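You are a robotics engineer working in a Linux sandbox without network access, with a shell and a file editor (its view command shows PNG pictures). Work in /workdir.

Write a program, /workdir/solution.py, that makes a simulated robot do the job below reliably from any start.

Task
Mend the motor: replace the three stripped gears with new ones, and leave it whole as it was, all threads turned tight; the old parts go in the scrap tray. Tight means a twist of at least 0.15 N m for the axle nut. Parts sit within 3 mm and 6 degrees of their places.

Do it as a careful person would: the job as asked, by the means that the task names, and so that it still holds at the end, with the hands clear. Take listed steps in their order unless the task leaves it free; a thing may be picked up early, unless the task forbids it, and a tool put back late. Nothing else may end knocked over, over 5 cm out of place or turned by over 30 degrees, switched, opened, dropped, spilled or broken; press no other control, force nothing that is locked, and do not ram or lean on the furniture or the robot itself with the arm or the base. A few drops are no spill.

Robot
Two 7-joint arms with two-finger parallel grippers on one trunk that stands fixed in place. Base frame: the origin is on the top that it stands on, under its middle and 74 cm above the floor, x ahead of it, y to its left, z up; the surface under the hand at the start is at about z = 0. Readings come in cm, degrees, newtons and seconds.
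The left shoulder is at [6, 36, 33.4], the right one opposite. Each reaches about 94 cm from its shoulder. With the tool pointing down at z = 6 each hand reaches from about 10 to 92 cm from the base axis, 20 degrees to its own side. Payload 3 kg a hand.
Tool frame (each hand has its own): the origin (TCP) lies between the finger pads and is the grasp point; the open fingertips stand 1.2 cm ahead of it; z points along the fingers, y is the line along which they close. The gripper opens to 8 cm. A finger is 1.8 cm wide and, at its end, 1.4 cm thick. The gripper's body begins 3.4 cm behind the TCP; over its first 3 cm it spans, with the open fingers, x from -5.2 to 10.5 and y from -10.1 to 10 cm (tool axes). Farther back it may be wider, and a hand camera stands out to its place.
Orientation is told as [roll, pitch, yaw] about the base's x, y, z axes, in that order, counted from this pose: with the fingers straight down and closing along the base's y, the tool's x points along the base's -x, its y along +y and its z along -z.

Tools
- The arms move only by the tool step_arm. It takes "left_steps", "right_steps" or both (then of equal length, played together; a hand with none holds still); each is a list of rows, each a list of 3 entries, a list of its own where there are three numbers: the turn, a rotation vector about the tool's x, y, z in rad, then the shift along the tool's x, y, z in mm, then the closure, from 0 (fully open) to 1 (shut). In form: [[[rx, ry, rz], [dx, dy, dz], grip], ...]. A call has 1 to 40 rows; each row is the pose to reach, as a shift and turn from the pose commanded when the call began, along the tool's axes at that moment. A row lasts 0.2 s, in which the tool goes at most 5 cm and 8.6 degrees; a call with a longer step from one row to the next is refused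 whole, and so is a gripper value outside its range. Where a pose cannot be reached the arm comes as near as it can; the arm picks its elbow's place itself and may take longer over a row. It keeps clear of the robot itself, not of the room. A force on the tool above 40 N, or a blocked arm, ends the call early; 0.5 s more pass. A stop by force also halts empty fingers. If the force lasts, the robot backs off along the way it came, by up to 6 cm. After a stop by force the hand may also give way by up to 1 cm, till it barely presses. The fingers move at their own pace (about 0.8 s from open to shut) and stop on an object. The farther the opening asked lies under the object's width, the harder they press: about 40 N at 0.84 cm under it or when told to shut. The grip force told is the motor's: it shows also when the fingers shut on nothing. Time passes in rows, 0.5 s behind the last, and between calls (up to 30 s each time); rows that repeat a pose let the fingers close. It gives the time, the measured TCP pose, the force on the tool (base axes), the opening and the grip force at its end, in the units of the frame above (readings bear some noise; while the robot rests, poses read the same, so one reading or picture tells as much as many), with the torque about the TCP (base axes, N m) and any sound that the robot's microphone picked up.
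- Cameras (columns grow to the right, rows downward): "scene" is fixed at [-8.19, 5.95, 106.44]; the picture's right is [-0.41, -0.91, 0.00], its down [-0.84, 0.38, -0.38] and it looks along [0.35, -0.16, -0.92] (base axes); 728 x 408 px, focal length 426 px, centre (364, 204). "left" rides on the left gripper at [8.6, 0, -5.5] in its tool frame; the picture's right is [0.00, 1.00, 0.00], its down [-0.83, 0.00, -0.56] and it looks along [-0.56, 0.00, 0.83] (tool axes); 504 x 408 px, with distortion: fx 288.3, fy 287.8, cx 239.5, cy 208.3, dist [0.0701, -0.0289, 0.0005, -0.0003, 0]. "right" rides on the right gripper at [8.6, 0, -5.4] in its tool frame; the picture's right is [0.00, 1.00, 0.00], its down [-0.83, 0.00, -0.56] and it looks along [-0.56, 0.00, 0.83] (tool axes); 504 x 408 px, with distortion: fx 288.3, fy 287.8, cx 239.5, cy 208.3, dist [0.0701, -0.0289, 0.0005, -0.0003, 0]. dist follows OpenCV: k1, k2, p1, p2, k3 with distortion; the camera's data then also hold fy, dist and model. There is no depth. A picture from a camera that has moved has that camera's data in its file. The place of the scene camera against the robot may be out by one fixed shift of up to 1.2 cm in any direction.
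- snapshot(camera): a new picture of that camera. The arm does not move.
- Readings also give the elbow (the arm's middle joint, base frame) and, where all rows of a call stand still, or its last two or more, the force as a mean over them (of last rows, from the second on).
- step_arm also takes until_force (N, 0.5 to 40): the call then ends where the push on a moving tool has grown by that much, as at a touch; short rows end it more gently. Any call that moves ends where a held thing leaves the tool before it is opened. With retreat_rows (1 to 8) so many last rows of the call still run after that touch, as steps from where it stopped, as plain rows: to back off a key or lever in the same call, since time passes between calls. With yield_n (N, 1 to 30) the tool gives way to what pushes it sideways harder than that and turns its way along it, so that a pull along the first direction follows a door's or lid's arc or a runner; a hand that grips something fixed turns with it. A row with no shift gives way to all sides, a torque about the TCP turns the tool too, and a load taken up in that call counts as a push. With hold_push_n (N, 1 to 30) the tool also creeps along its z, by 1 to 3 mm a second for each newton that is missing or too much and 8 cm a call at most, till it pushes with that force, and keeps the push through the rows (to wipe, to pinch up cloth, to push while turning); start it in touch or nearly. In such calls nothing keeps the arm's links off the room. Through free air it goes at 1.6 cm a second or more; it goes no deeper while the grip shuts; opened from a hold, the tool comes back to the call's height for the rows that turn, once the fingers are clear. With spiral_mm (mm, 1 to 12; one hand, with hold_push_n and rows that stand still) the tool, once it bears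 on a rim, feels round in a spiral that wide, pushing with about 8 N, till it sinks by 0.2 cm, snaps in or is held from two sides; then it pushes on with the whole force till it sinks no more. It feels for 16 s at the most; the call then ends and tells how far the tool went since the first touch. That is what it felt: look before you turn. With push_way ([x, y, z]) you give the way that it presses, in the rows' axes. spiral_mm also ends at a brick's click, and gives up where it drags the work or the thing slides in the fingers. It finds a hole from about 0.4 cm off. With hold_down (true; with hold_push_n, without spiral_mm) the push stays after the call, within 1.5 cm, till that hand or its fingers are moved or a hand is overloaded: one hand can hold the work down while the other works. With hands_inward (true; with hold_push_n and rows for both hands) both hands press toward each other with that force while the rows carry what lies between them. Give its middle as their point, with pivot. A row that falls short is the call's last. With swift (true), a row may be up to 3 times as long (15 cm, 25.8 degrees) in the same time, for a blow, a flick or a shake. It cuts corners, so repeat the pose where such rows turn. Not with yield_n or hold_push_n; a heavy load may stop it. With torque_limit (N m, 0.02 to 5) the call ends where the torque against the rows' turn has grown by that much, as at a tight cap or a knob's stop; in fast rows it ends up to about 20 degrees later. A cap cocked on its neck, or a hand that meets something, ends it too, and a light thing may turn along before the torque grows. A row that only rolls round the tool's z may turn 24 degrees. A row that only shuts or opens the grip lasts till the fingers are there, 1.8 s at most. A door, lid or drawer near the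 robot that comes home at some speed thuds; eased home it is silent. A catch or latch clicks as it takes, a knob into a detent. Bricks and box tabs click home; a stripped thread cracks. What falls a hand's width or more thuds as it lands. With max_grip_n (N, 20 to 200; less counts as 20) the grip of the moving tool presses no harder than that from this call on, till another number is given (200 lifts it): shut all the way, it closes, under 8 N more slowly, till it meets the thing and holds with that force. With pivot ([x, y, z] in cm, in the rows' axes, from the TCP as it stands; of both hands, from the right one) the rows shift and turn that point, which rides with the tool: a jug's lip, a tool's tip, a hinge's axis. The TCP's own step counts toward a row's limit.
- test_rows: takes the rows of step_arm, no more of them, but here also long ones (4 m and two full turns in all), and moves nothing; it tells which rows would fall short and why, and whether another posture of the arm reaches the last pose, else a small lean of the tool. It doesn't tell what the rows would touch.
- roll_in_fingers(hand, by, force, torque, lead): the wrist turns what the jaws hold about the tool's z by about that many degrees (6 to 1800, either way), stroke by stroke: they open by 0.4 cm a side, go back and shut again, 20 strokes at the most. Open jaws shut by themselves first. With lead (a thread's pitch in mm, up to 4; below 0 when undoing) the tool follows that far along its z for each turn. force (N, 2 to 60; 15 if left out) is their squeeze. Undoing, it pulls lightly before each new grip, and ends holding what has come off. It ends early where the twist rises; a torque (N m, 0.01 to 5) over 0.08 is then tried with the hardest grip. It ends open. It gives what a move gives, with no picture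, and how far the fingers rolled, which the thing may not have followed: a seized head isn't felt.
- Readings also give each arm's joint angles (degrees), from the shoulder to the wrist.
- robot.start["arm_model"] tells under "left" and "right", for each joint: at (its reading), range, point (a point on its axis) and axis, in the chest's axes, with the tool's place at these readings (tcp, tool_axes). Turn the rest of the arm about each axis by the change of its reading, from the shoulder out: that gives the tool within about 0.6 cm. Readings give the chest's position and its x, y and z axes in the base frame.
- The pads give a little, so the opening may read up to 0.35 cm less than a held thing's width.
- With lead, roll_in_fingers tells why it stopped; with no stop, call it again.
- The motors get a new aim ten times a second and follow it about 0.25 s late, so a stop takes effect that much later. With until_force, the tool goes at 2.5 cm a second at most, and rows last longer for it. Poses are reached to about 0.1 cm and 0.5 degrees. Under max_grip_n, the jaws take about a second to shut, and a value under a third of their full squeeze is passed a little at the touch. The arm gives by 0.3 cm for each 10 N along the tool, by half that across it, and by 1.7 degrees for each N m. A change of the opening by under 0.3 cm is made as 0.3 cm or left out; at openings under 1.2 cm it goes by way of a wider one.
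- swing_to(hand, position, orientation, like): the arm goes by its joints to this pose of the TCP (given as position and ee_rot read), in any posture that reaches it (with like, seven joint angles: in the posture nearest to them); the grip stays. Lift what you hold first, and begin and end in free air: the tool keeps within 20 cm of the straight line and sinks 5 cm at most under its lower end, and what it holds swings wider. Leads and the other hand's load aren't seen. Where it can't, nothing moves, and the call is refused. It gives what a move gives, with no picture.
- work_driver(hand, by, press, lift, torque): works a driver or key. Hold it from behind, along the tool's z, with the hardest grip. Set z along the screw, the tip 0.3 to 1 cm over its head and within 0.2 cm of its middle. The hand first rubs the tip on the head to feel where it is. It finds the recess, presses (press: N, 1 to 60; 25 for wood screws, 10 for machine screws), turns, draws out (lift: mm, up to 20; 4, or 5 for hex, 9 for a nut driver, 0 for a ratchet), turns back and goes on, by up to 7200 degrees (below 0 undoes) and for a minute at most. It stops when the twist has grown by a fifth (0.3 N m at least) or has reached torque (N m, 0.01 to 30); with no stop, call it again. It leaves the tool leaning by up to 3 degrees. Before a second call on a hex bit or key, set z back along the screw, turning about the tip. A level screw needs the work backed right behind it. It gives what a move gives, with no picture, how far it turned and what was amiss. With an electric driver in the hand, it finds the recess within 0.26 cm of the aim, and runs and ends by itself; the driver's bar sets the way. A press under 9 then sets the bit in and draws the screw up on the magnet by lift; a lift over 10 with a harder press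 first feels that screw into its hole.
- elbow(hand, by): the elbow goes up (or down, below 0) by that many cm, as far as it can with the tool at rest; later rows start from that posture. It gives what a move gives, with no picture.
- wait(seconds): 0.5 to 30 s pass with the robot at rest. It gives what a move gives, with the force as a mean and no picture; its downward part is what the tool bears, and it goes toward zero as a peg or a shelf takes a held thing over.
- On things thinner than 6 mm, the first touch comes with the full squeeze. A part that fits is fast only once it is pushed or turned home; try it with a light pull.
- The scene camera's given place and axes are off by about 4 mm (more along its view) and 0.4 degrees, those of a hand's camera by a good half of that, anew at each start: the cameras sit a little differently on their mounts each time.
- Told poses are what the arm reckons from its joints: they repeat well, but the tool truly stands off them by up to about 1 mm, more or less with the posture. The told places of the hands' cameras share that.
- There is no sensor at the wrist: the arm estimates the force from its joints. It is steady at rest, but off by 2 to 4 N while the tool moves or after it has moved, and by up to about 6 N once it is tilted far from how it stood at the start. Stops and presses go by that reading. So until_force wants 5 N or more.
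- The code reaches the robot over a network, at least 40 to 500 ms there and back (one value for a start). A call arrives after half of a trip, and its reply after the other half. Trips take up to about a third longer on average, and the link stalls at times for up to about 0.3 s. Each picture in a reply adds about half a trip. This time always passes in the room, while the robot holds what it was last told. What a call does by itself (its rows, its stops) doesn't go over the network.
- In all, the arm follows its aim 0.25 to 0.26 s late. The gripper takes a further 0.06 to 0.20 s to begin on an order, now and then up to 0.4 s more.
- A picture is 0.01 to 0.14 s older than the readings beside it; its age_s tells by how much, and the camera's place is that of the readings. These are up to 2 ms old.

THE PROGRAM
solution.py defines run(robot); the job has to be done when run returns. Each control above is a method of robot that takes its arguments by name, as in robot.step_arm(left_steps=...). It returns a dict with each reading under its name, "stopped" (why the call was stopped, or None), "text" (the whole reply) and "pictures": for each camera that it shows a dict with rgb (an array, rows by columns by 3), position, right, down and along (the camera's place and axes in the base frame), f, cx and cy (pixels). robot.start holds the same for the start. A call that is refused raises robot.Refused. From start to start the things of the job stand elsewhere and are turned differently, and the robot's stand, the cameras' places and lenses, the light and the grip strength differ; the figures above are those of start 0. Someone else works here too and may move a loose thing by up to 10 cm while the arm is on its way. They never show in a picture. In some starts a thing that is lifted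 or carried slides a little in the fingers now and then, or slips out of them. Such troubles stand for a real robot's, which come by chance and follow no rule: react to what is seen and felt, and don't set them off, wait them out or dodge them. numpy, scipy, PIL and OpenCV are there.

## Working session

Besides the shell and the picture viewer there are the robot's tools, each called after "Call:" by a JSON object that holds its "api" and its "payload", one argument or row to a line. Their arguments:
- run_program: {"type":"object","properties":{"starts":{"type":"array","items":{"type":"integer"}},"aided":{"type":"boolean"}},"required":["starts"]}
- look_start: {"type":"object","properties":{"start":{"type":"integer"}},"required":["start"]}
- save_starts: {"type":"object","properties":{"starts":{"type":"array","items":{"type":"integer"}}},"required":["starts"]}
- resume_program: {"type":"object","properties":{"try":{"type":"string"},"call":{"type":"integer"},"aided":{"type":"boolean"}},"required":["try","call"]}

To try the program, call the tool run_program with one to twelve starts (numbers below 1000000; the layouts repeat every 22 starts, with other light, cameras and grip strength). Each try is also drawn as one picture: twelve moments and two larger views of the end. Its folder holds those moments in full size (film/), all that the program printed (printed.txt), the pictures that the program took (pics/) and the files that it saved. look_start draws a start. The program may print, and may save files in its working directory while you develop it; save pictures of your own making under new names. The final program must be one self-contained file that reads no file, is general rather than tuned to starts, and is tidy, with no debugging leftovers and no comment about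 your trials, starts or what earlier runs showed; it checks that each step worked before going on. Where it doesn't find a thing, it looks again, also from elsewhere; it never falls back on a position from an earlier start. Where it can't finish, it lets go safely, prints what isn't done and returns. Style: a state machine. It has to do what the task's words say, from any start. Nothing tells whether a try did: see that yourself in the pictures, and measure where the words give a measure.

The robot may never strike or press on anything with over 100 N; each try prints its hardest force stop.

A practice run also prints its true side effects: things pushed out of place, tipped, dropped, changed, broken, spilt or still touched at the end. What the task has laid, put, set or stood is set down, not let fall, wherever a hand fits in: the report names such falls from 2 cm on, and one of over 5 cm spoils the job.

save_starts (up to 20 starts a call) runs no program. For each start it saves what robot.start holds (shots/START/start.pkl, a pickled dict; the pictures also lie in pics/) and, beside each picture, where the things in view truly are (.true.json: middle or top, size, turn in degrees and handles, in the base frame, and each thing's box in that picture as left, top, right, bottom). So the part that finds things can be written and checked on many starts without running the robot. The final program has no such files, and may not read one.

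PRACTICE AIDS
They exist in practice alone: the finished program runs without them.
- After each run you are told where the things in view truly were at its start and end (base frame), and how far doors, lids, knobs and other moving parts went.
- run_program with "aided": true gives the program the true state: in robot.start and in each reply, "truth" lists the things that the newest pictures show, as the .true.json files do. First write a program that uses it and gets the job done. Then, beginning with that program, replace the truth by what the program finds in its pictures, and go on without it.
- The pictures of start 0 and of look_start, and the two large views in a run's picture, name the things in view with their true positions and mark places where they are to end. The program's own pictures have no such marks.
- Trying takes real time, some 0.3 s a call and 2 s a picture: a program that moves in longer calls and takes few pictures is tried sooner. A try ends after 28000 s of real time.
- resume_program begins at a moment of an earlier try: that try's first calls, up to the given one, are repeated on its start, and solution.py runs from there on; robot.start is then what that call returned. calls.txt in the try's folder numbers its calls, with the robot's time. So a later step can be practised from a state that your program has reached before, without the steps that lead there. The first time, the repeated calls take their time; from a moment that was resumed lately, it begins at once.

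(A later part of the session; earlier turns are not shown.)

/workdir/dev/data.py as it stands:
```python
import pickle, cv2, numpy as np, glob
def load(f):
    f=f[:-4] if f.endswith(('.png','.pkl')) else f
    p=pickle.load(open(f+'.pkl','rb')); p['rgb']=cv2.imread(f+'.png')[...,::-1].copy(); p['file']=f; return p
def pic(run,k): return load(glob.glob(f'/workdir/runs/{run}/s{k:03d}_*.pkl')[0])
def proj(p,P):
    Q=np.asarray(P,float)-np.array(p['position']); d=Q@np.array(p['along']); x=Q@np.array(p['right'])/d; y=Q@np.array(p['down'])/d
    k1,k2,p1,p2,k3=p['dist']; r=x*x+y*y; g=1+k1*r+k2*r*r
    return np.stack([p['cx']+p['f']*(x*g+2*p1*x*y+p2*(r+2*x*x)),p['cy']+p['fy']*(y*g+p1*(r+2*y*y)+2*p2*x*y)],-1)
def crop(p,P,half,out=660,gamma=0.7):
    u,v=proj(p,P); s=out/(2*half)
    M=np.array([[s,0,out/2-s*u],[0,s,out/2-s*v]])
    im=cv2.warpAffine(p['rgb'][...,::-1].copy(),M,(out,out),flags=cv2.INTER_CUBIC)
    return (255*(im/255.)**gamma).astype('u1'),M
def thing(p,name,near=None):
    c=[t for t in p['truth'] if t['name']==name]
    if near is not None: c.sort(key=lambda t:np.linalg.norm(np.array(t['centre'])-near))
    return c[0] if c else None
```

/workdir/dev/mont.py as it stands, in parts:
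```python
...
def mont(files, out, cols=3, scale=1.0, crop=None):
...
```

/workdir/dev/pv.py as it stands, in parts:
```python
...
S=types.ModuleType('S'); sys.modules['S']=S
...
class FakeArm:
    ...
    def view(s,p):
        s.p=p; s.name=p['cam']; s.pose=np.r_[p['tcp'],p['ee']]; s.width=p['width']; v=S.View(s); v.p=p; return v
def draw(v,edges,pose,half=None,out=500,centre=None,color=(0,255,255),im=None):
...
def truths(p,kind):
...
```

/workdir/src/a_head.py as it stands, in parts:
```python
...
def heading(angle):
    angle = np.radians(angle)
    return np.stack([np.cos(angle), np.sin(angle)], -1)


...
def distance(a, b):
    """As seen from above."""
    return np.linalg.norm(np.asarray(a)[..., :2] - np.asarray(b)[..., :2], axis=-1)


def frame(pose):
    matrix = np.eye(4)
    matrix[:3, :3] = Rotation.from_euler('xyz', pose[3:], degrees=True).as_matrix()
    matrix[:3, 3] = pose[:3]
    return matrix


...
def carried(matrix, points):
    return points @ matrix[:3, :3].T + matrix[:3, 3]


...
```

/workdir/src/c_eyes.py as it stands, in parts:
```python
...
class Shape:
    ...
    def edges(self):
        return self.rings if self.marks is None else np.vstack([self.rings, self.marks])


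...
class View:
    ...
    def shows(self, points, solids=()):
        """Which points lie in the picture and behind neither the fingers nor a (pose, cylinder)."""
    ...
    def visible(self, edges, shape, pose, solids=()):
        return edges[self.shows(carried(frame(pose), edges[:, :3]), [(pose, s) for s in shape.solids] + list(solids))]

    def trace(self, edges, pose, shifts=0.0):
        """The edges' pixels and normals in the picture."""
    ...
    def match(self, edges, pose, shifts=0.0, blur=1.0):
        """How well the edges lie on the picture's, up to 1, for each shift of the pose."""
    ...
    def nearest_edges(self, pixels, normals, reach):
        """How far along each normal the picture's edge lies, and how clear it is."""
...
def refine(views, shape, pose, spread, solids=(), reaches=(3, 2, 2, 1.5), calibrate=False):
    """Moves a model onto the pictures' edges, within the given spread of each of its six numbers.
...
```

View /workdir/v/a.png

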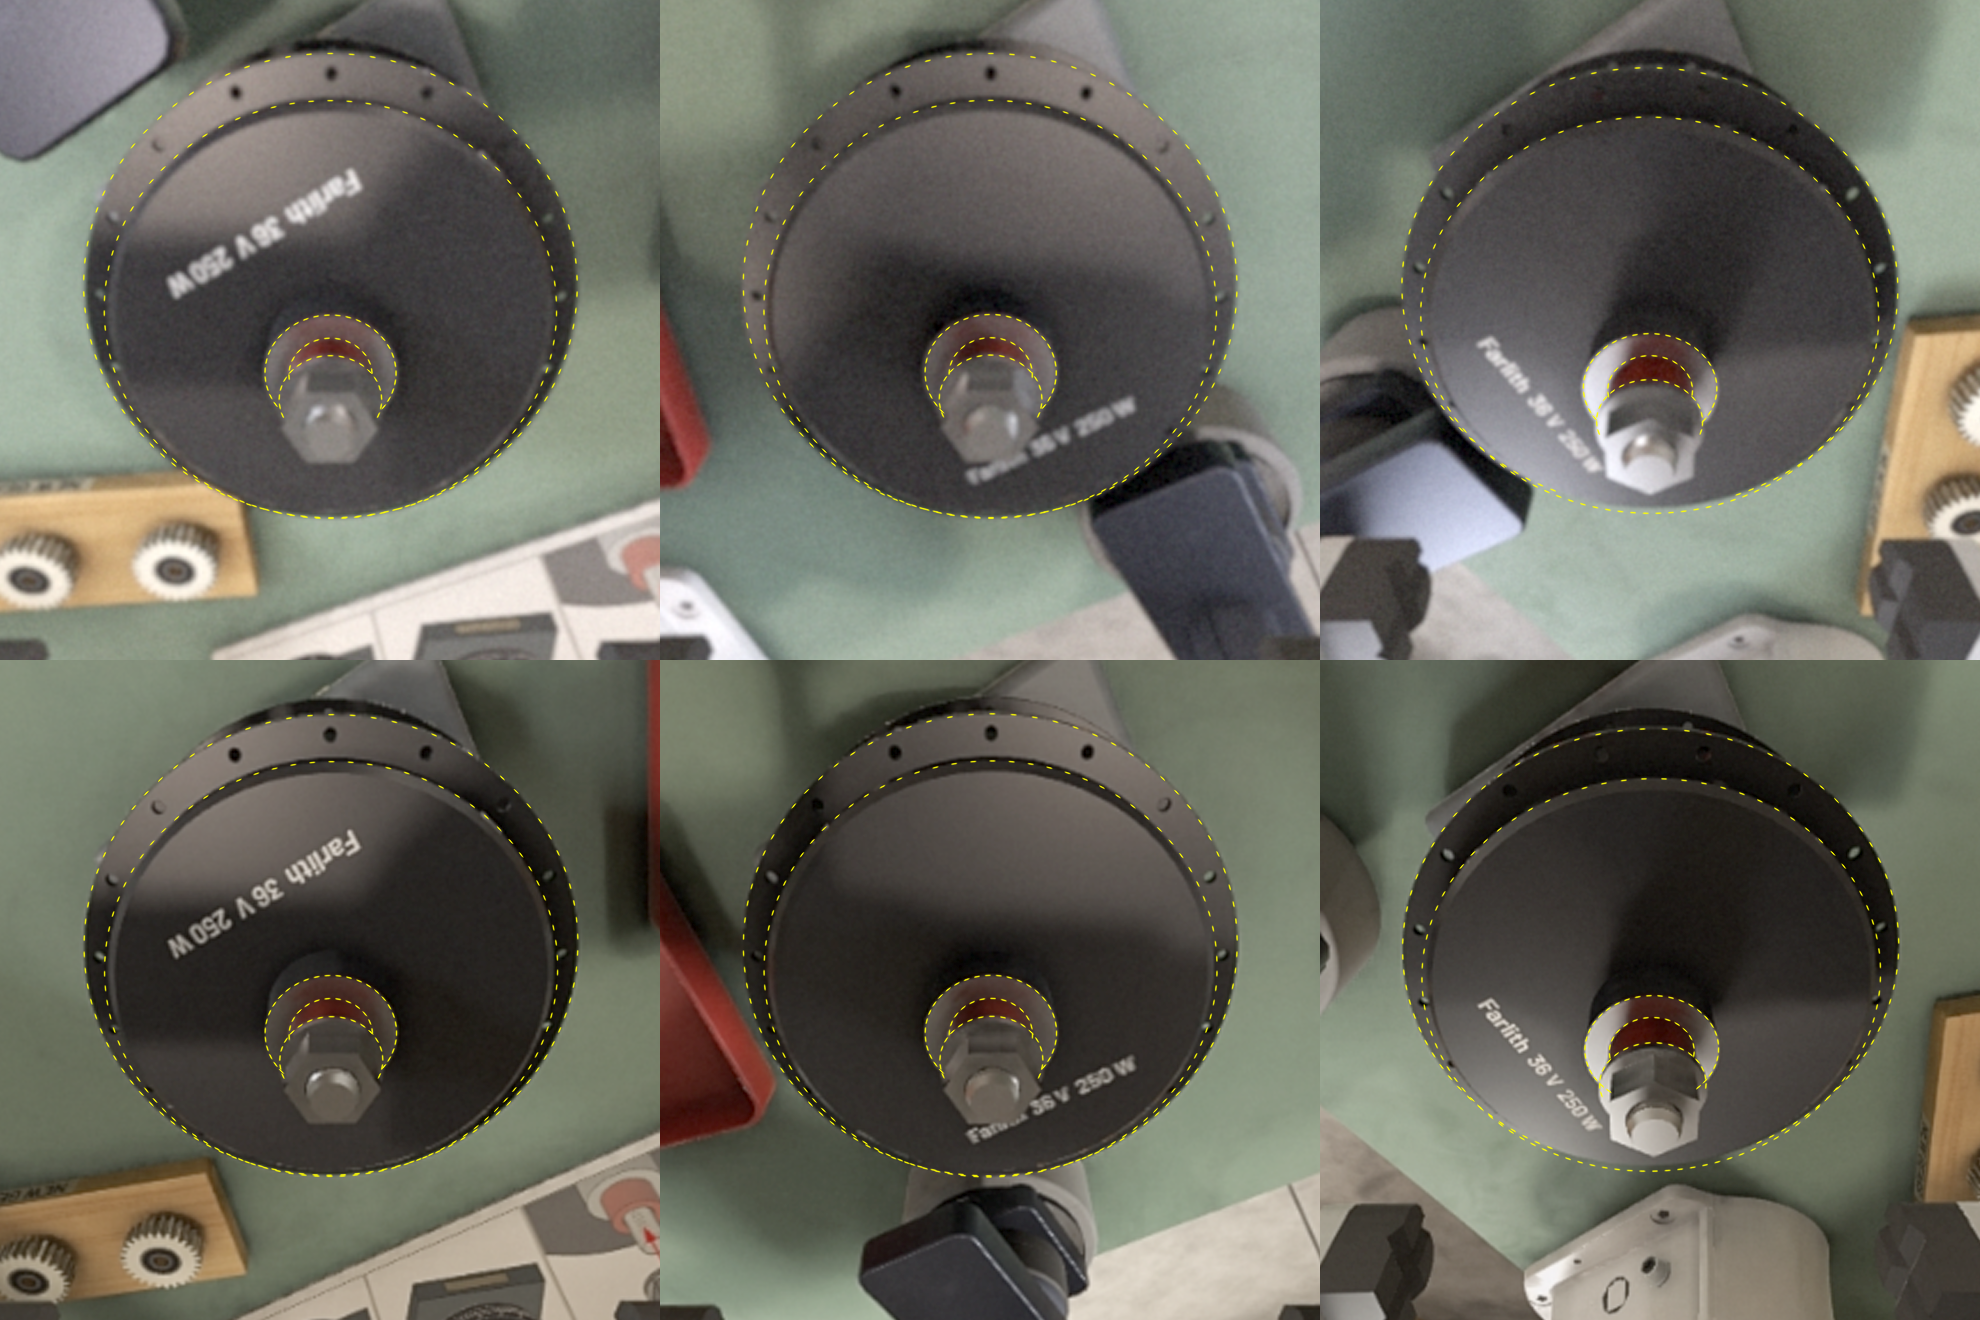

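```bash
cd /workdir && cat > dev/dims.py <<'E'
import sys; sys.path.insert(0,'dev')
from pv import *
C,seg,around=S.circle,S.segment,S.around
def shell(q):
    return S.Shape(np.vstack([C(q[0],q[1]),C(q[2],q[3]),C(q[4],q[5]),C(q[6],8.0),C(q[7],8.0)]),around(18,C(q[8],q[1],(q[9],0),8)[:4]),20,((6.05,0,6.25),(6.85,5.25,5.4),(1.62,6,7.9)))
def nut(q):
    c=q[0]; a=c*S.heading(30)*np.cos(np.pi/6)
    return S.Shape(np.vstack([C(q[1],1.2,count=24),C(q[2],q[3]),]),around(6,seg([c,0,1.2],[*a,1.2],3),seg([c,0,q[4]],[c,0,1.2],2),seg([c,0,q[4]],[*a,q[4]],2)),60,((.88,0,1.12),))
def spacer(q):
    return S.Shape(np.vstack([C(q[0],1.3),C(q[1],1.3,count=24),C(q[0],0)]),None,360,((q[0]-.02,0,1.22),))
def plate(q):
    tip=C(q[3],q[2],(3.375,0),20)[:5]
    return S.Shape(np.vstack([C(q[0],1.4),C(q[1],1.4,count=24)]),around(3,tip,C(q[4],q[2],(3.375,0),12)[:6],seg([1.1,q[5],q[2]],[3.45,q[6],q[2]],8)),120,((q[0]-.02,0,1.32),))
def gear(q):
    return S.Shape(np.vstack([C(r,1.2,count=24) for r in q[:4]]),around(27,seg([1.88,q[4],1.2],[2.15,q[5],1.2],2)),360/27,((1.8,0,1.12),))
Q={'shell':(shell,[6.93,5.5,6.1,6.35,5.92,6.58,1.71,.63,.16,6.57]),'nut':(nut,[1.04,.6,1.25,.15,.25]),'spacer':(spacer,[1.07,.64]),'plate':(plate,[1.42,.64,.3,.85,.42,1.25,.85]),'gear':(gear,[.4,.62,.92,1.1,.145,.06])}
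ARM={}
def closed():
    s=shell(Q['shell'][1]); up=lambda e,z:e+[0,0,z,0,0,0]
    return S.Shape(np.vstack([s.rings[:-16],C(1.07,8.0),C(1.25,9.45)]),s.marks,20,s.solids+((1.03,8,9.3),(1.2,9.35,9.42),(0.9,9.3,10.45),(0.55,10,10.8)))
def arm(run):
    if run not in ARM:
        a=FakeArm(); vs=[a.view(pic(run,k)) for k in (4,5,6)]; T=truths(vs[0].p,S.SHELL)[0]
        a.motor=S.refine(vs,closed(),T,[1,1,.01,.01,.01,1],reaches=(6,4,3,2,2,1.5),calibrate=True); ARM[run]=a
    return ARM[run]
def coarse(v,sh,T,yaws=(0,)):
    g=np.arange(-.4,.41,.05); sf=np.stack(np.meshgrid(g,g,[0]),-1).reshape(-1,1,3); best=(-9,)
    for y in yaws:
        P=T+[0,0,0,0,0,y]; m=v.match(v.visible(sh.edges,sh,P),P,sf)
        if m.max()>best[0]: best=(m.max(),P+np.r_[sf[m.argmax(),0],0,0,0])
    return best[1]
def tune(name,items,yaws=(0,)):
    f,q=Q[name]; q=np.array(q,float); items=[[v,coarse(v,f(q),T,yaws),T] for v,T in items]
    for it in range(5):
        A=np.eye(len(q))*30; b=np.zeros(len(q)); sh=f(q)
        for itm in items:
            v=itm[0]; P=itm[1]=S.refine([v],sh,itm[1],[1,1,.005,.05,.05,3],reaches=(2,1.5))
            m=v.shows(S.carried(S.frame(P),sh.edges[:,:3]),[(P,s) for s in sh.solids]); px,n=v.trace(sh.edges[m],P); o,c=v.nearest_edges(px,n,2.5 if it<2 else 1.5)
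            J=np.transpose([((v.trace(f(q+1e-4*u).edges[m],P)[0]-px)*n).sum(1)*1e4 for u in np.eye(len(q))]); w=c/(1+(o/.7)**2)
            A+=J.T*w@J; b+=J.T*w@o
        q+=np.linalg.solve(A,b)
    print(name,q.round(3)); sh=f(q)
    for v,P,T in items: print('  ',v.p['file'][17:],(P-T)[[0,1,5]],round(v.match(v.visible(sh.edges,sh,P),P),2))
    return [draw(v,v.visible(sh.edges,sh,P),P,out=400) for v,P,T in items]
def items(kind,spec,dyaw=0):
    out=[]
    for run,k in spec:
        v=arm(run).view(pic(run,k)); T=min(truths(v.p,kind),key=lambda t:S.distance(t,v.p['tcp'])); T[5]+=dyaw; out.append((v,T))
    return out
if __name__=='__main__':
    A,B,D='023_start120','023_start100','023_start107'
    ims=tune('shell',items(S.SHELL,[(A,15),(B,15),(D,15),(A,14),(A,50)]))
    ims+=tune('nut',items(S.NUT,[(A,9),(B,9),(D,9),(A,8),(D,8)],30))
    ims+=tune('spacer',items(S.SPACER,[(A,12),(B,12),(A,54),(A,11),(D,11)]))
    ims+=tune('plate',items(S.PLATE,[(A,20),(B,19),(A,46),(A,18),(D,18)]))
    ims+=tune('gear',items(S.NEW_GEAR,[(A,33),(A,37),(A,34),(A,35),(A,39)]),np.arange(-7,7,1))
    mont(ims,'v/a.png',5)
E
python dev/dims.py
```

```text
shell [6.94 5.52 6.11 6.27 5.91 6.53 1.71 0.62 0.15 6.56]
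   _start120/s015_set_aside_hub [ 0.07 -0.13  0.39] 0.72
   _start100/s015_set_aside_hub [-0.1   0.17 -0.38] 0.56
   _start107/s015_set_aside_hub [-0.13  0.01 -0.59] 0.65
   _start120/s014_lift_hub [ 0.08 -0.08 -0.1 ] 0.7
   _start120/s050_reach_for_loose_part_hub [ 0.08 -0.1   0.41] 0.72
nut [1.12 0.63 1.25 0.23 0.26]
   _start120/s009_set_aside_axle [ 0.08 -0.07  0.47] 0.81
   _start100/s009_set_aside_axle [-0.11  0.21 -1.21] 0.45
   _start107/s009_set_aside_axle [-0.2  -0.01 -0.2 ] 0.7
   _start120/s008_lift_axle [ 0.09 -0.09  0.34] 0.76
   _start107/s008_lift_axle [-0.17  0.06 -0.19] 0.67
spacer [1.09 0.65]
   _start120/s012_set_aside_spacer [ 0.06 -0.13 -0.  ] 0.93
   _start100/s012_set_aside_spacer [-0.1   0.12  0.  ] 0.87
   _start120/s054_reach_for_loose_part_spacer [ 0.06 -0.14 -0.  ] 0.93
   _start120/s011_lift_spacer [ 0.04 -0.03 -0.01] 0.91
   _start107/s011_lift_spacer [-0.12  0.04 -0.  ] 0.83
plate [1.45 0.65 0.27 0.89 0.45 1.31 0.89]
   _start120/s020_set_aside_retaining [ 0.02 -0.1   0.31] 0.85
   _start100/s019_set_aside_retaining [-0.09  0.09 -0.4 ] 0.7
   _start120/s046_reach_for_loose_part_retaining [ 0.02 -0.06  0.37] 0.85
   _start120/s018_lift_retaining [ 0.05 -0.12 -0.08] 0.86
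   _start107/s018_lift_retaining [-0.25  0.01 -0.46] 0.85
gear [0.4  0.61 0.93 1.1  0.13 0.06]
   _start120/s033_reach_for_loose_part_new [ 0.01 -0.08  0.31] 0.85
   _start120/s037_reach_for_loose_part_new [ 0.11 -0.08  0.38] 0.88
   _start120/s034_lift_new [ 0.07 -0.06  0.2 ] 0.77
   _start120/s035_fit_new [-0.07 -0.08  0.08] 0.78
   _start120/s039_fit_new [ 0.06 -0.06 -0.71] 0.65
```

View /workdir/v/a.png

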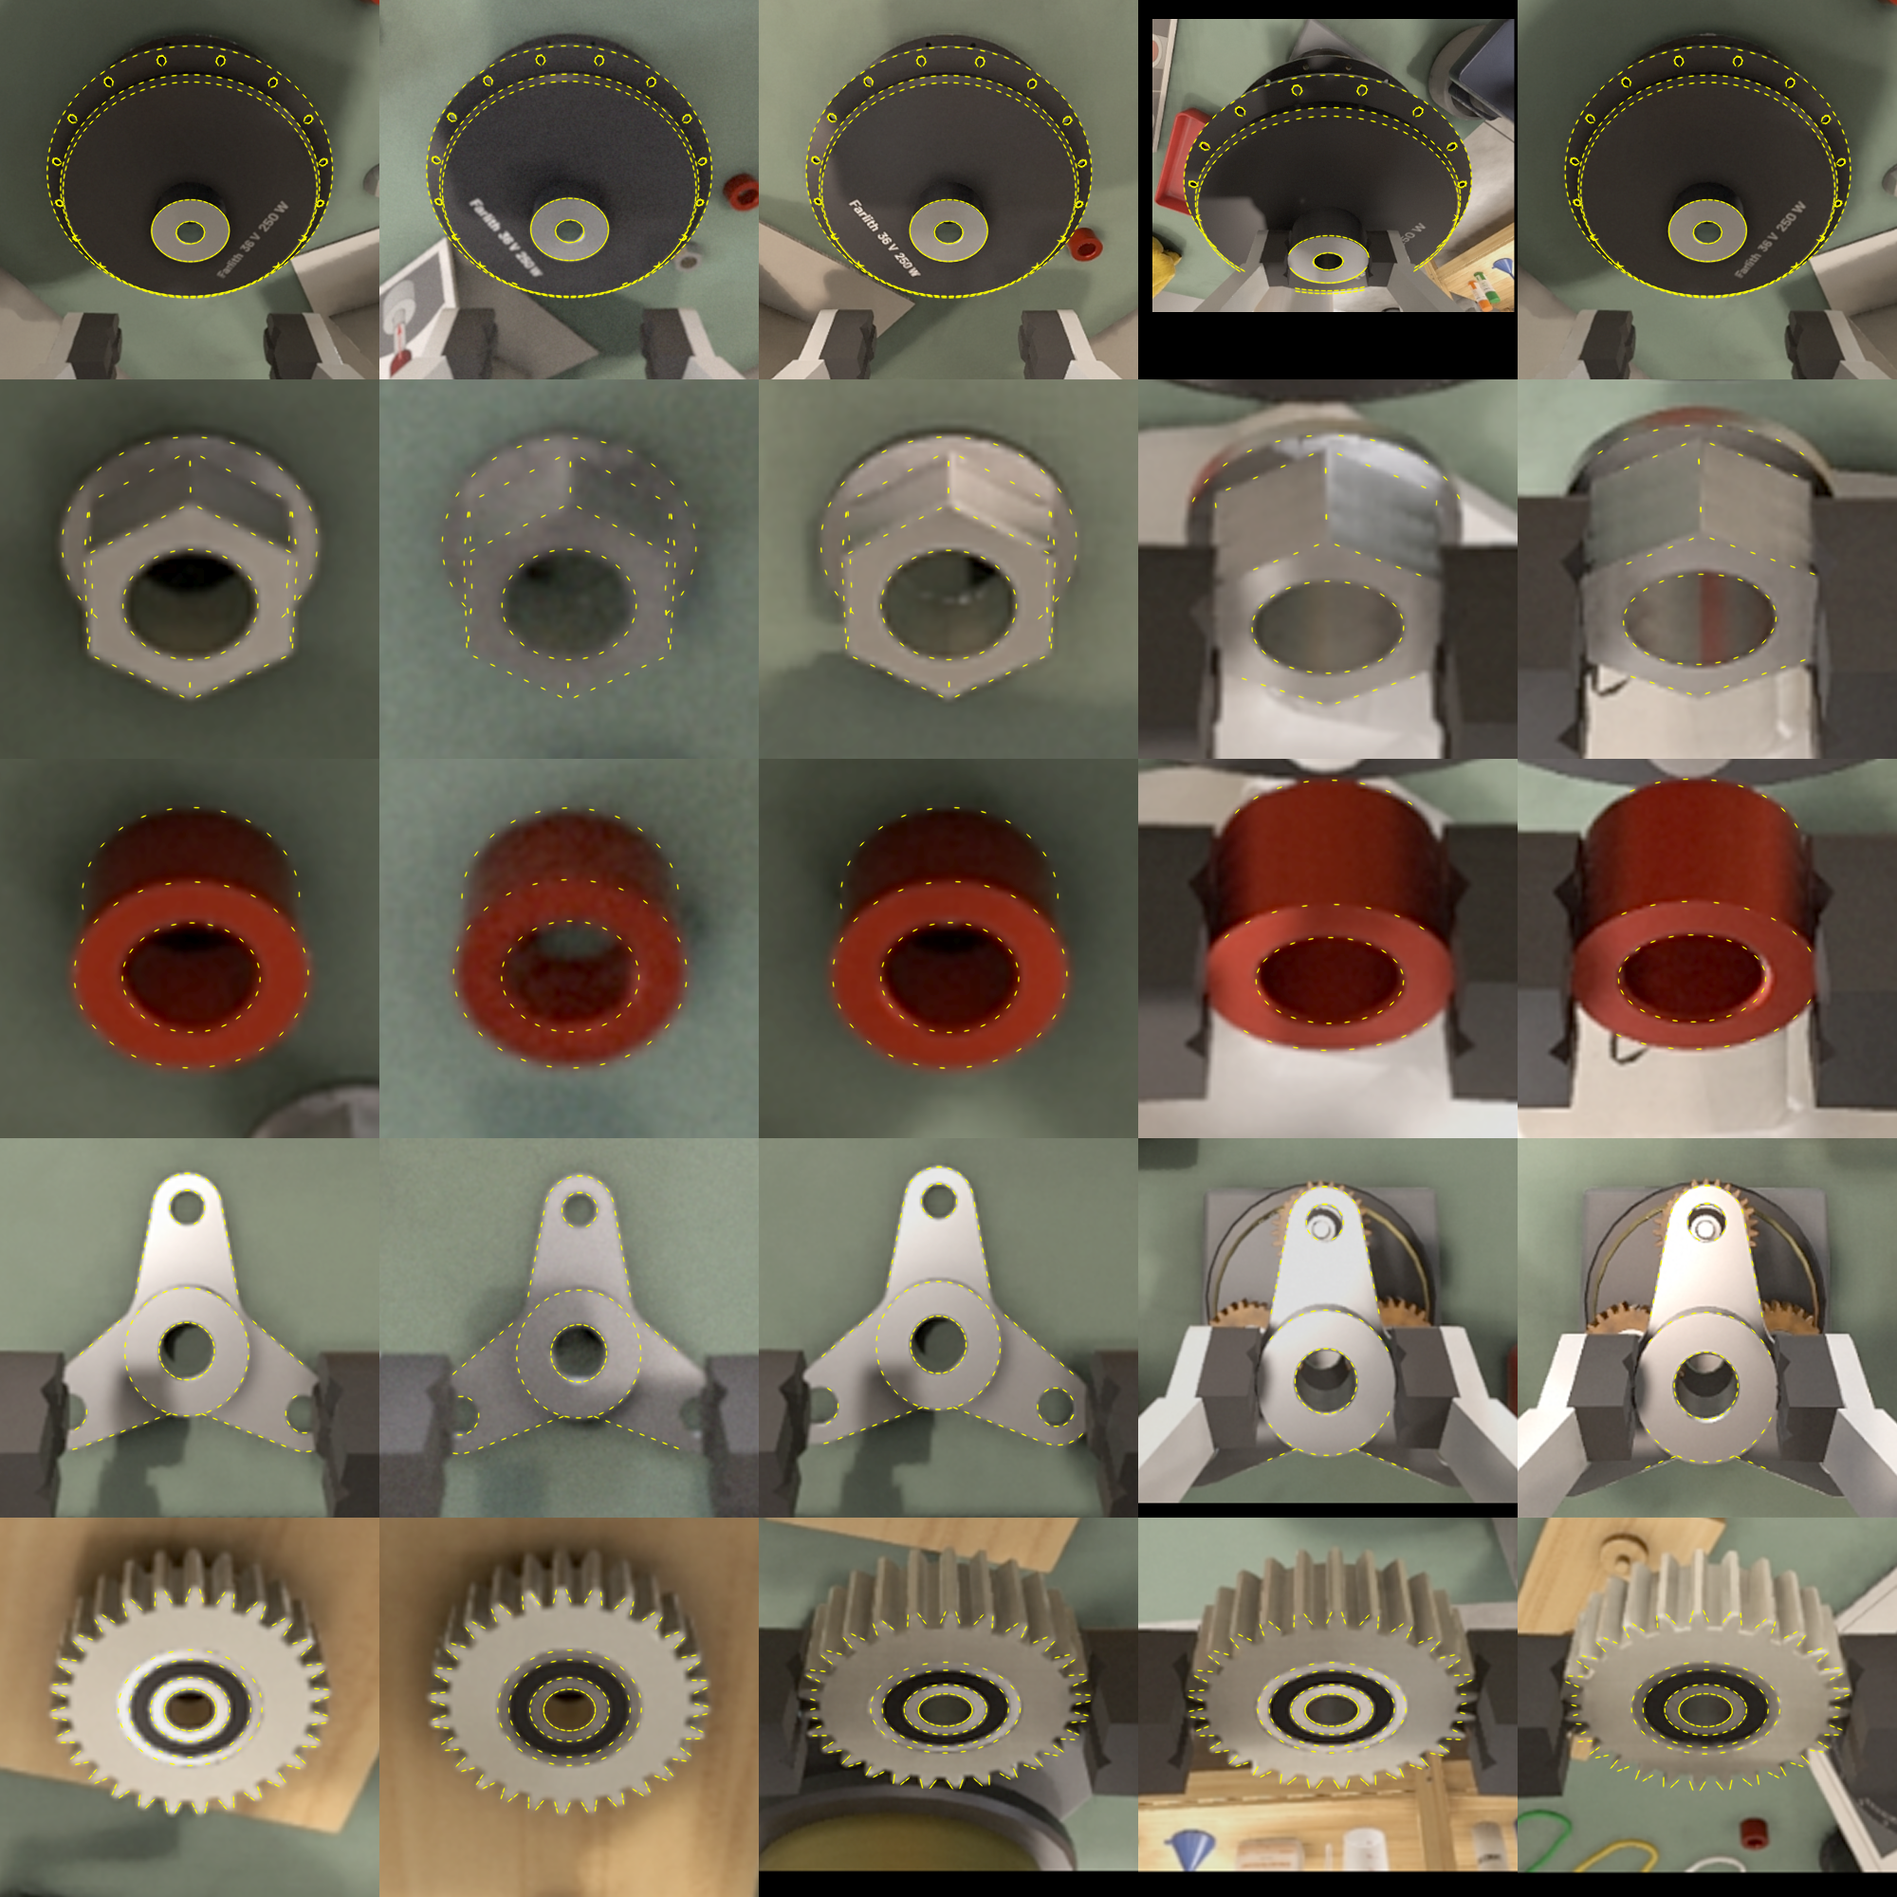

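```bash
cd /workdir && cat build.sh && wc -l src/* dev/*.py && cat src/a_head.py
```

```text
#!/bin/bash
# usage: build.sh stub|dev|final
cd /workdir
case $1 in
 stub) files="src/a_head.py src/b_arm.py dev/stub_eyes.py src/d_job.py dev/devwrap.py";;
 dev) files="src/a_head.py src/b_arm.py src/c_eyes.py src/d_job.py dev/devwrap.py";;
 final) files="src/a_head.py src/b_arm.py src/c_eyes.py src/d_job.py";;
esac
python - $files <<'P'
import sys
open('/workdir/solution.py','w').write('\n\n\n'.join(open(f).read().strip('\n') for f in sys.argv[1:])+'\n')
P
python -m py_compile solution.py
  120 src/a_head.py
  151 src/b_arm.py
  175 src/c_eyes.py
  424 src/d_job.py
   93 dev/base.py
   18 dev/data.py
   49 dev/devwrap.py
   57 dev/dims.py
   29 dev/explore1.py
   63 dev/kin.py
   61 dev/mock.py
   15 dev/mont.py
   30 dev/pv.py
   25 dev/stub_eyes.py
   13 dev/topv.py
    5 dev/tr.py
 1328 total
"""Mend the hub motor: take it apart, scrap the stripped gears, fit new ones and close it again.

Lengths are in cm and angles in degrees. A pose is [x, y, z, roll, pitch, yaw] in the base frame.
The pose of a part is that of the middle of its underside. The hand's frame has its origin at the
TCP and lies like the base frame when the fingers point straight down at yaw 0, so its camera
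stands on its -x side and a positive pitch leans the hand away from the camera.
"""
from dataclasses import dataclass

import cv2
import numpy as np
from scipy import ndimage
from scipy.spatial.transform import Rotation


# ---------------------------------------------------------------- geometry

def pose_at(xy, z, yaw=0.0, pitch=0.0):
    return np.array([xy[0], xy[1], z, 0.0, pitch, yaw])


def raised(pose, by):
    return pose + [0, 0, by, 0, 0, 0]


def at_height(pose, z):
    return raised(pose, z - pose[2])


def wrap(angle, period=360.0):
    return (angle + period / 2) % period - period / 2


def heading(angle):
    angle = np.radians(angle)
    return np.stack([np.cos(angle), np.sin(angle)], -1)


def bearing(vector):
    return np.degrees(np.arctan2(vector[..., 1], vector[..., 0]))


def distance(a, b):
    """As seen from above."""
    return np.linalg.norm(np.asarray(a)[..., :2] - np.asarray(b)[..., :2], axis=-1)


def frame(pose):
    matrix = np.eye(4)
    matrix[:3, :3] = Rotation.from_euler('xyz', pose[3:], degrees=True).as_matrix()
    matrix[:3, 3] = pose[:3]
    return matrix


def pose_of(matrix, yaw_near=0.0):
    pose = np.r_[matrix[:3, 3], Rotation.from_matrix(matrix[:3, :3]).as_euler('xyz', degrees=True)]
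    pose[5] = yaw_near + wrap(pose[5] - yaw_near)
    return pose


def carried(matrix, points):
    return points @ matrix[:3, :3].T + matrix[:3, 3]


def local(pose, points):
    """Points seen from an upright thing: along its yaw, across it, and their height."""
    along = heading(pose[5])
    offset = points[..., :2] - pose[:2]
    return offset @ along, offset @ [-along[1], along[0]], points[..., 2]


def line_through(poses, step, turn):
    """Evenly spaced poses on the straight lines from the first pose to the last."""
    line = []
    for start, end in zip(poses, poses[1:]):
        change = end - start
        count = max(np.linalg.norm(change[:3]) / step, np.linalg.norm(change[3:]) / turn, 1)
        line += list(np.linspace(start, end, int(np.ceil(count)) + 1)[1:])
    return line


# ---------------------------------------------------------------- the motor's parts

@dataclass(frozen=True)
class Kind:
    name: str
    radius: float
    height: float
    seat: float         # height of its underside in the motor
    entry: float        # height of its underside where its bore meets the axle or pin
    grip_height: float  # of the TCP over its underside
    width: float        # between the pads
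    lean: float = 0.0   # pitch of the hand that keeps the gripper's body clear of the axle


AXLE_TOP = 15.9
PIN_TOP = 10.3
PIN_CIRCLE = 3.375
SUN_TOP = 9.5
SUN_TEETH, GEAR_TEETH, RING_TEETH = 18, 27, 72
THREAD_PITCH_MM = 1.75

NUT = Kind('axle nut', 1.25, 1.2, 14.3, AXLE_TOP, 1.55, 2.0)
SPACER = Kind('spacer', 1.1, 1.3, 13.0, AXLE_TOP, 1.35, 2.15)
SHELL = Kind('hub shell', 7.0, 8.0, 5.0, AXLE_TOP - 6.0, 7.9, 3.4)
PLATE = Kind('retaining plate', 4.3, 1.4, 9.6, AXLE_TOP, 1.93, 2.85, 40.0)
OLD_GEAR = Kind('stripped gear', 2.175, 1.2, 8.3, PIN_TOP, 1.4, 4.2)
NEW_GEAR = Kind('new gear', 2.175, 1.2, 8.3, PIN_TOP, 1.4, 4.2)

PEG_SEAT = 2.3
TRAY_SIZE, TRAY_RIM, TRAY_FLOOR = np.array([20.0, 13.0]), 3.0, 0.4
LEAFLET_WIDTH, LEAFLET_DEPTH, LEAFLET_HEIGHT, LEAFLET_SLOPE = 42.0, 19.3, 26.5, 1.9


class Setback(Exception):
    """A step did not work out; the job looks again and repeats it."""


class Slipped(Setback):
    """The part has left the fingers."""
```

```bash
cd /workdir && cat src/b_arm.py
```

```text
# ---------------------------------------------------------------- the arms

TOOL_AXES = np.array([-1.0, 1.0, -1.0])
SIDES = {'left': 1, 'right': -1}
SHOULDERS = {name: np.array([6.0, 36.0 * side]) for name, side in SIDES.items()}
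WRIST = np.array([0.0, 0.0, 20.7])
FULL_OPENING = 8.0


class Arm:
    """One arm. Every move is reckoned from the measured pose, which takes out its lag."""

    def __init__(self, robot, name):
        self.robot, self.name = robot, name
        self.side, self.shoulder = SIDES[name], SHOULDERS[name]
        self.read(robot.start)
        self.opening = self.width

    def read(self, reply):
        def reading(key):
            return np.array(reply[f'{self.name}_{key}'], float)
        self.pose = np.r_[reading('position'), reading('ee_rot')]
        wrist_yaw = bearing(self.pose[:2] - self.shoulder) + self.side * reading('joint angles')[6]
        self.pose[5] = wrist_yaw + wrap(self.pose[5] - wrist_yaw)
        self.width, self.squeeze = reading('grip_width'), reading('grip_force')
        return reply

    def yaws(self, xy, near, period=360.0):
        """The yaws, whole periods from the given one, that the wrist can take there."""
        middle = bearing(xy[:2] - self.shoulder) - 40 * self.side
        first = middle + wrap(near - middle, period)
        steps = np.arange(-(360 // period), 360 // period + 1)
        return [yaw for yaw in first + period * steps if abs(yaw - middle) < 170]

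    def rows(self, poses):
        back = np.linalg.inv(frame(self.pose))
        grip = float(np.clip(1 - self.opening / FULL_OPENING, 0, 1))
        rows, turn = [], np.zeros(3)
        for pose in poses:
            change = back @ frame(pose)
            before, turn = turn, Rotation.from_matrix(change[:3, :3]).as_rotvec()
            if np.linalg.norm(turn - before) > np.pi:
                turn = turn * (1 - 2 * np.pi / np.linalg.norm(turn))
            rows.append([(turn * TOOL_AXES).tolist(), (10 * change[:3, 3] * TOOL_AXES).tolist(), grip])
        return {f'{self.name}_steps': rows}

    def step(self, poses, **options):
        holding = self.opening == 0 and self.width > 1
        reply = self.read(self.robot.step_arm(**self.rows(poses), **options))
        if holding and (self.width < 1 or 'left the' in (reply['stopped'] or '')):
            raise Slipped('the part has left the fingers')
        return reply

    def can_follow(self, path):
        line = line_through([self.pose, *path], step=100, turn=80)
        return 'every row is in reach' in self.robot.test_rows(**self.rows(line))['text']

    def move(self, *path, step=3.5):
        """Goes through free air."""
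        line = line_through([self.pose, *path], step, turn=7.0)
        for first in range(0, len(line), 22):
            reply = self.step(line[first:first + 22])
            if reply['stopped'] or np.linalg.norm(self.pose[:3] - line[:first + 22][-1][:3]) > 1:
                raise Setback(reply['stopped'] or 'a pose is out of reach')

    def feel_to(self, pose, step=0.15, force=7):
        """Goes slowly till the pose is reached or the hand meets something. True at a touch."""
        step = max(step, np.linalg.norm(pose[:3] - self.pose[:3]) / 36)
        return bool(self.step(line_through([self.pose, pose], step, turn=1.5), until_force=force)['stopped'])

    def set_opening(self, opening):
        self.opening = opening
        self.step([self.pose])

    def roll(self, by, **options):
        lead = np.copysign(THREAD_PITCH_MM, by)
        reply = self.read(self.robot.roll_in_fingers(hand=self.name, by=by, force=30, lead=lead, **options))
        self.opening = 0 if self.squeeze > 5 else self.width
        return reply['stopped'] or ''

    def unwind(self):
        """Turns the wrist to the middle of its range and raises the elbow again."""
        self.move(pose_at(self.pose, self.pose[2], bearing(self.pose[:2] - self.shoulder) - 40 * self.side))
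        self.read(self.robot.elbow(hand=self.name, by=15))

    def swing_to(self, pose, joints):
        self.read(self.robot.swing_to(hand=self.name, position=pose[:3].tolist(),
                                      orientation=wrap(pose[3:]).tolist(), like=joints))

    def rest(self):
        """Goes up and outward, where it leaves the whole table to the other arm."""
        self.move(at_height(self.pose, max(self.pose[2], 45)))
        self.swing_to(np.array([39, 41 * self.side, 60, -12 * self.side, 0, 0]), [20, -35, -22, 108, 0, 107, 0])


# ---------------------------------------------------------------- clearance

def hand_points(opening):
    """Points on the outside of the fingers, the gripper's body, its camera and the wrist."""
    def block(xs, ys, zs):
        return np.stack(np.meshgrid(xs, ys, zs), -1).reshape(-1, 3)
    both = np.array([-1, 1])
    around = heading(np.arange(0, 360, 45))
    return np.vstack([
        block(0.9 * both, (opening / 2 + 1.4) * both, [-1.2]),
        block(1.0 * both, (opening / 2 + 1.7) * both, [0.7]),
        block(1.1 * both, (opening / 2 + 2.8) * both, [2.4]),
        block(2.2 * both, np.linspace(-10.1, 10.1, 9), [3.4, 10]),
        block([5.2], 1.7 * both, [4.5, 9]),
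        block([-10.5, -8, -5], 2.3 * both, [3.6, 9]),
        *[np.c_[6.5 * around, np.full(8, z)] for z in (12, 19, 26)]])


def table_top(points):
    return points[..., 2] + 3


def post(xy, radius, top):
    return lambda points: np.maximum(distance(points, xy) - radius, points[..., 2] - top)


def tray_walls(pose):
    def gap(points):
        along, across, z = local(pose, points)
        outside = np.maximum(abs(along) - TRAY_SIZE[0] / 2, abs(across) - TRAY_SIZE[1] / 2)
        return np.maximum(abs(outside + 0.2) - 0.3, z - TRAY_RIM)
    return gap


def leaflet_wedge(pose):
    def gap(points):
        depth, across, z = local(pose, points)
        face = (z - LEAFLET_SLOPE * depth) / np.hypot(1, LEAFLET_SLOPE)
        return np.max([face, abs(across) - LEAFLET_WIDTH / 2, depth - LEAFLET_DEPTH, z - LEAFLET_HEIGHT], 0) - 1
    return gap


def clearances(obstacles, points, poses):
    """The least gap between each obstacle and points that ride with the hand through the poses."""
    poses = np.atleast_2d(poses)
    turns = Rotation.from_euler('xyz', poses[:, 3:], degrees=True).as_matrix()
    placed = np.einsum('nij,kj->nki', turns, points) + poses[:, None, :3]
    return np.array([gap(placed).min() for gap in obstacles])


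def cramp(arm, poses):
    """By how much the wrist comes nearer to its own shoulder than the elbow comfortably folds."""
    poses = np.atleast_2d(poses)
    wrists = poses[:, :3] + Rotation.from_euler('xyz', poses[:, 3:], degrees=True).apply(WRIST)
    span = np.hypot(distance(wrists, arm.shoulder) - 8.8, wrists[:, 2] - 33.4)
    return max(0.0, 22.0 - span.min())
```

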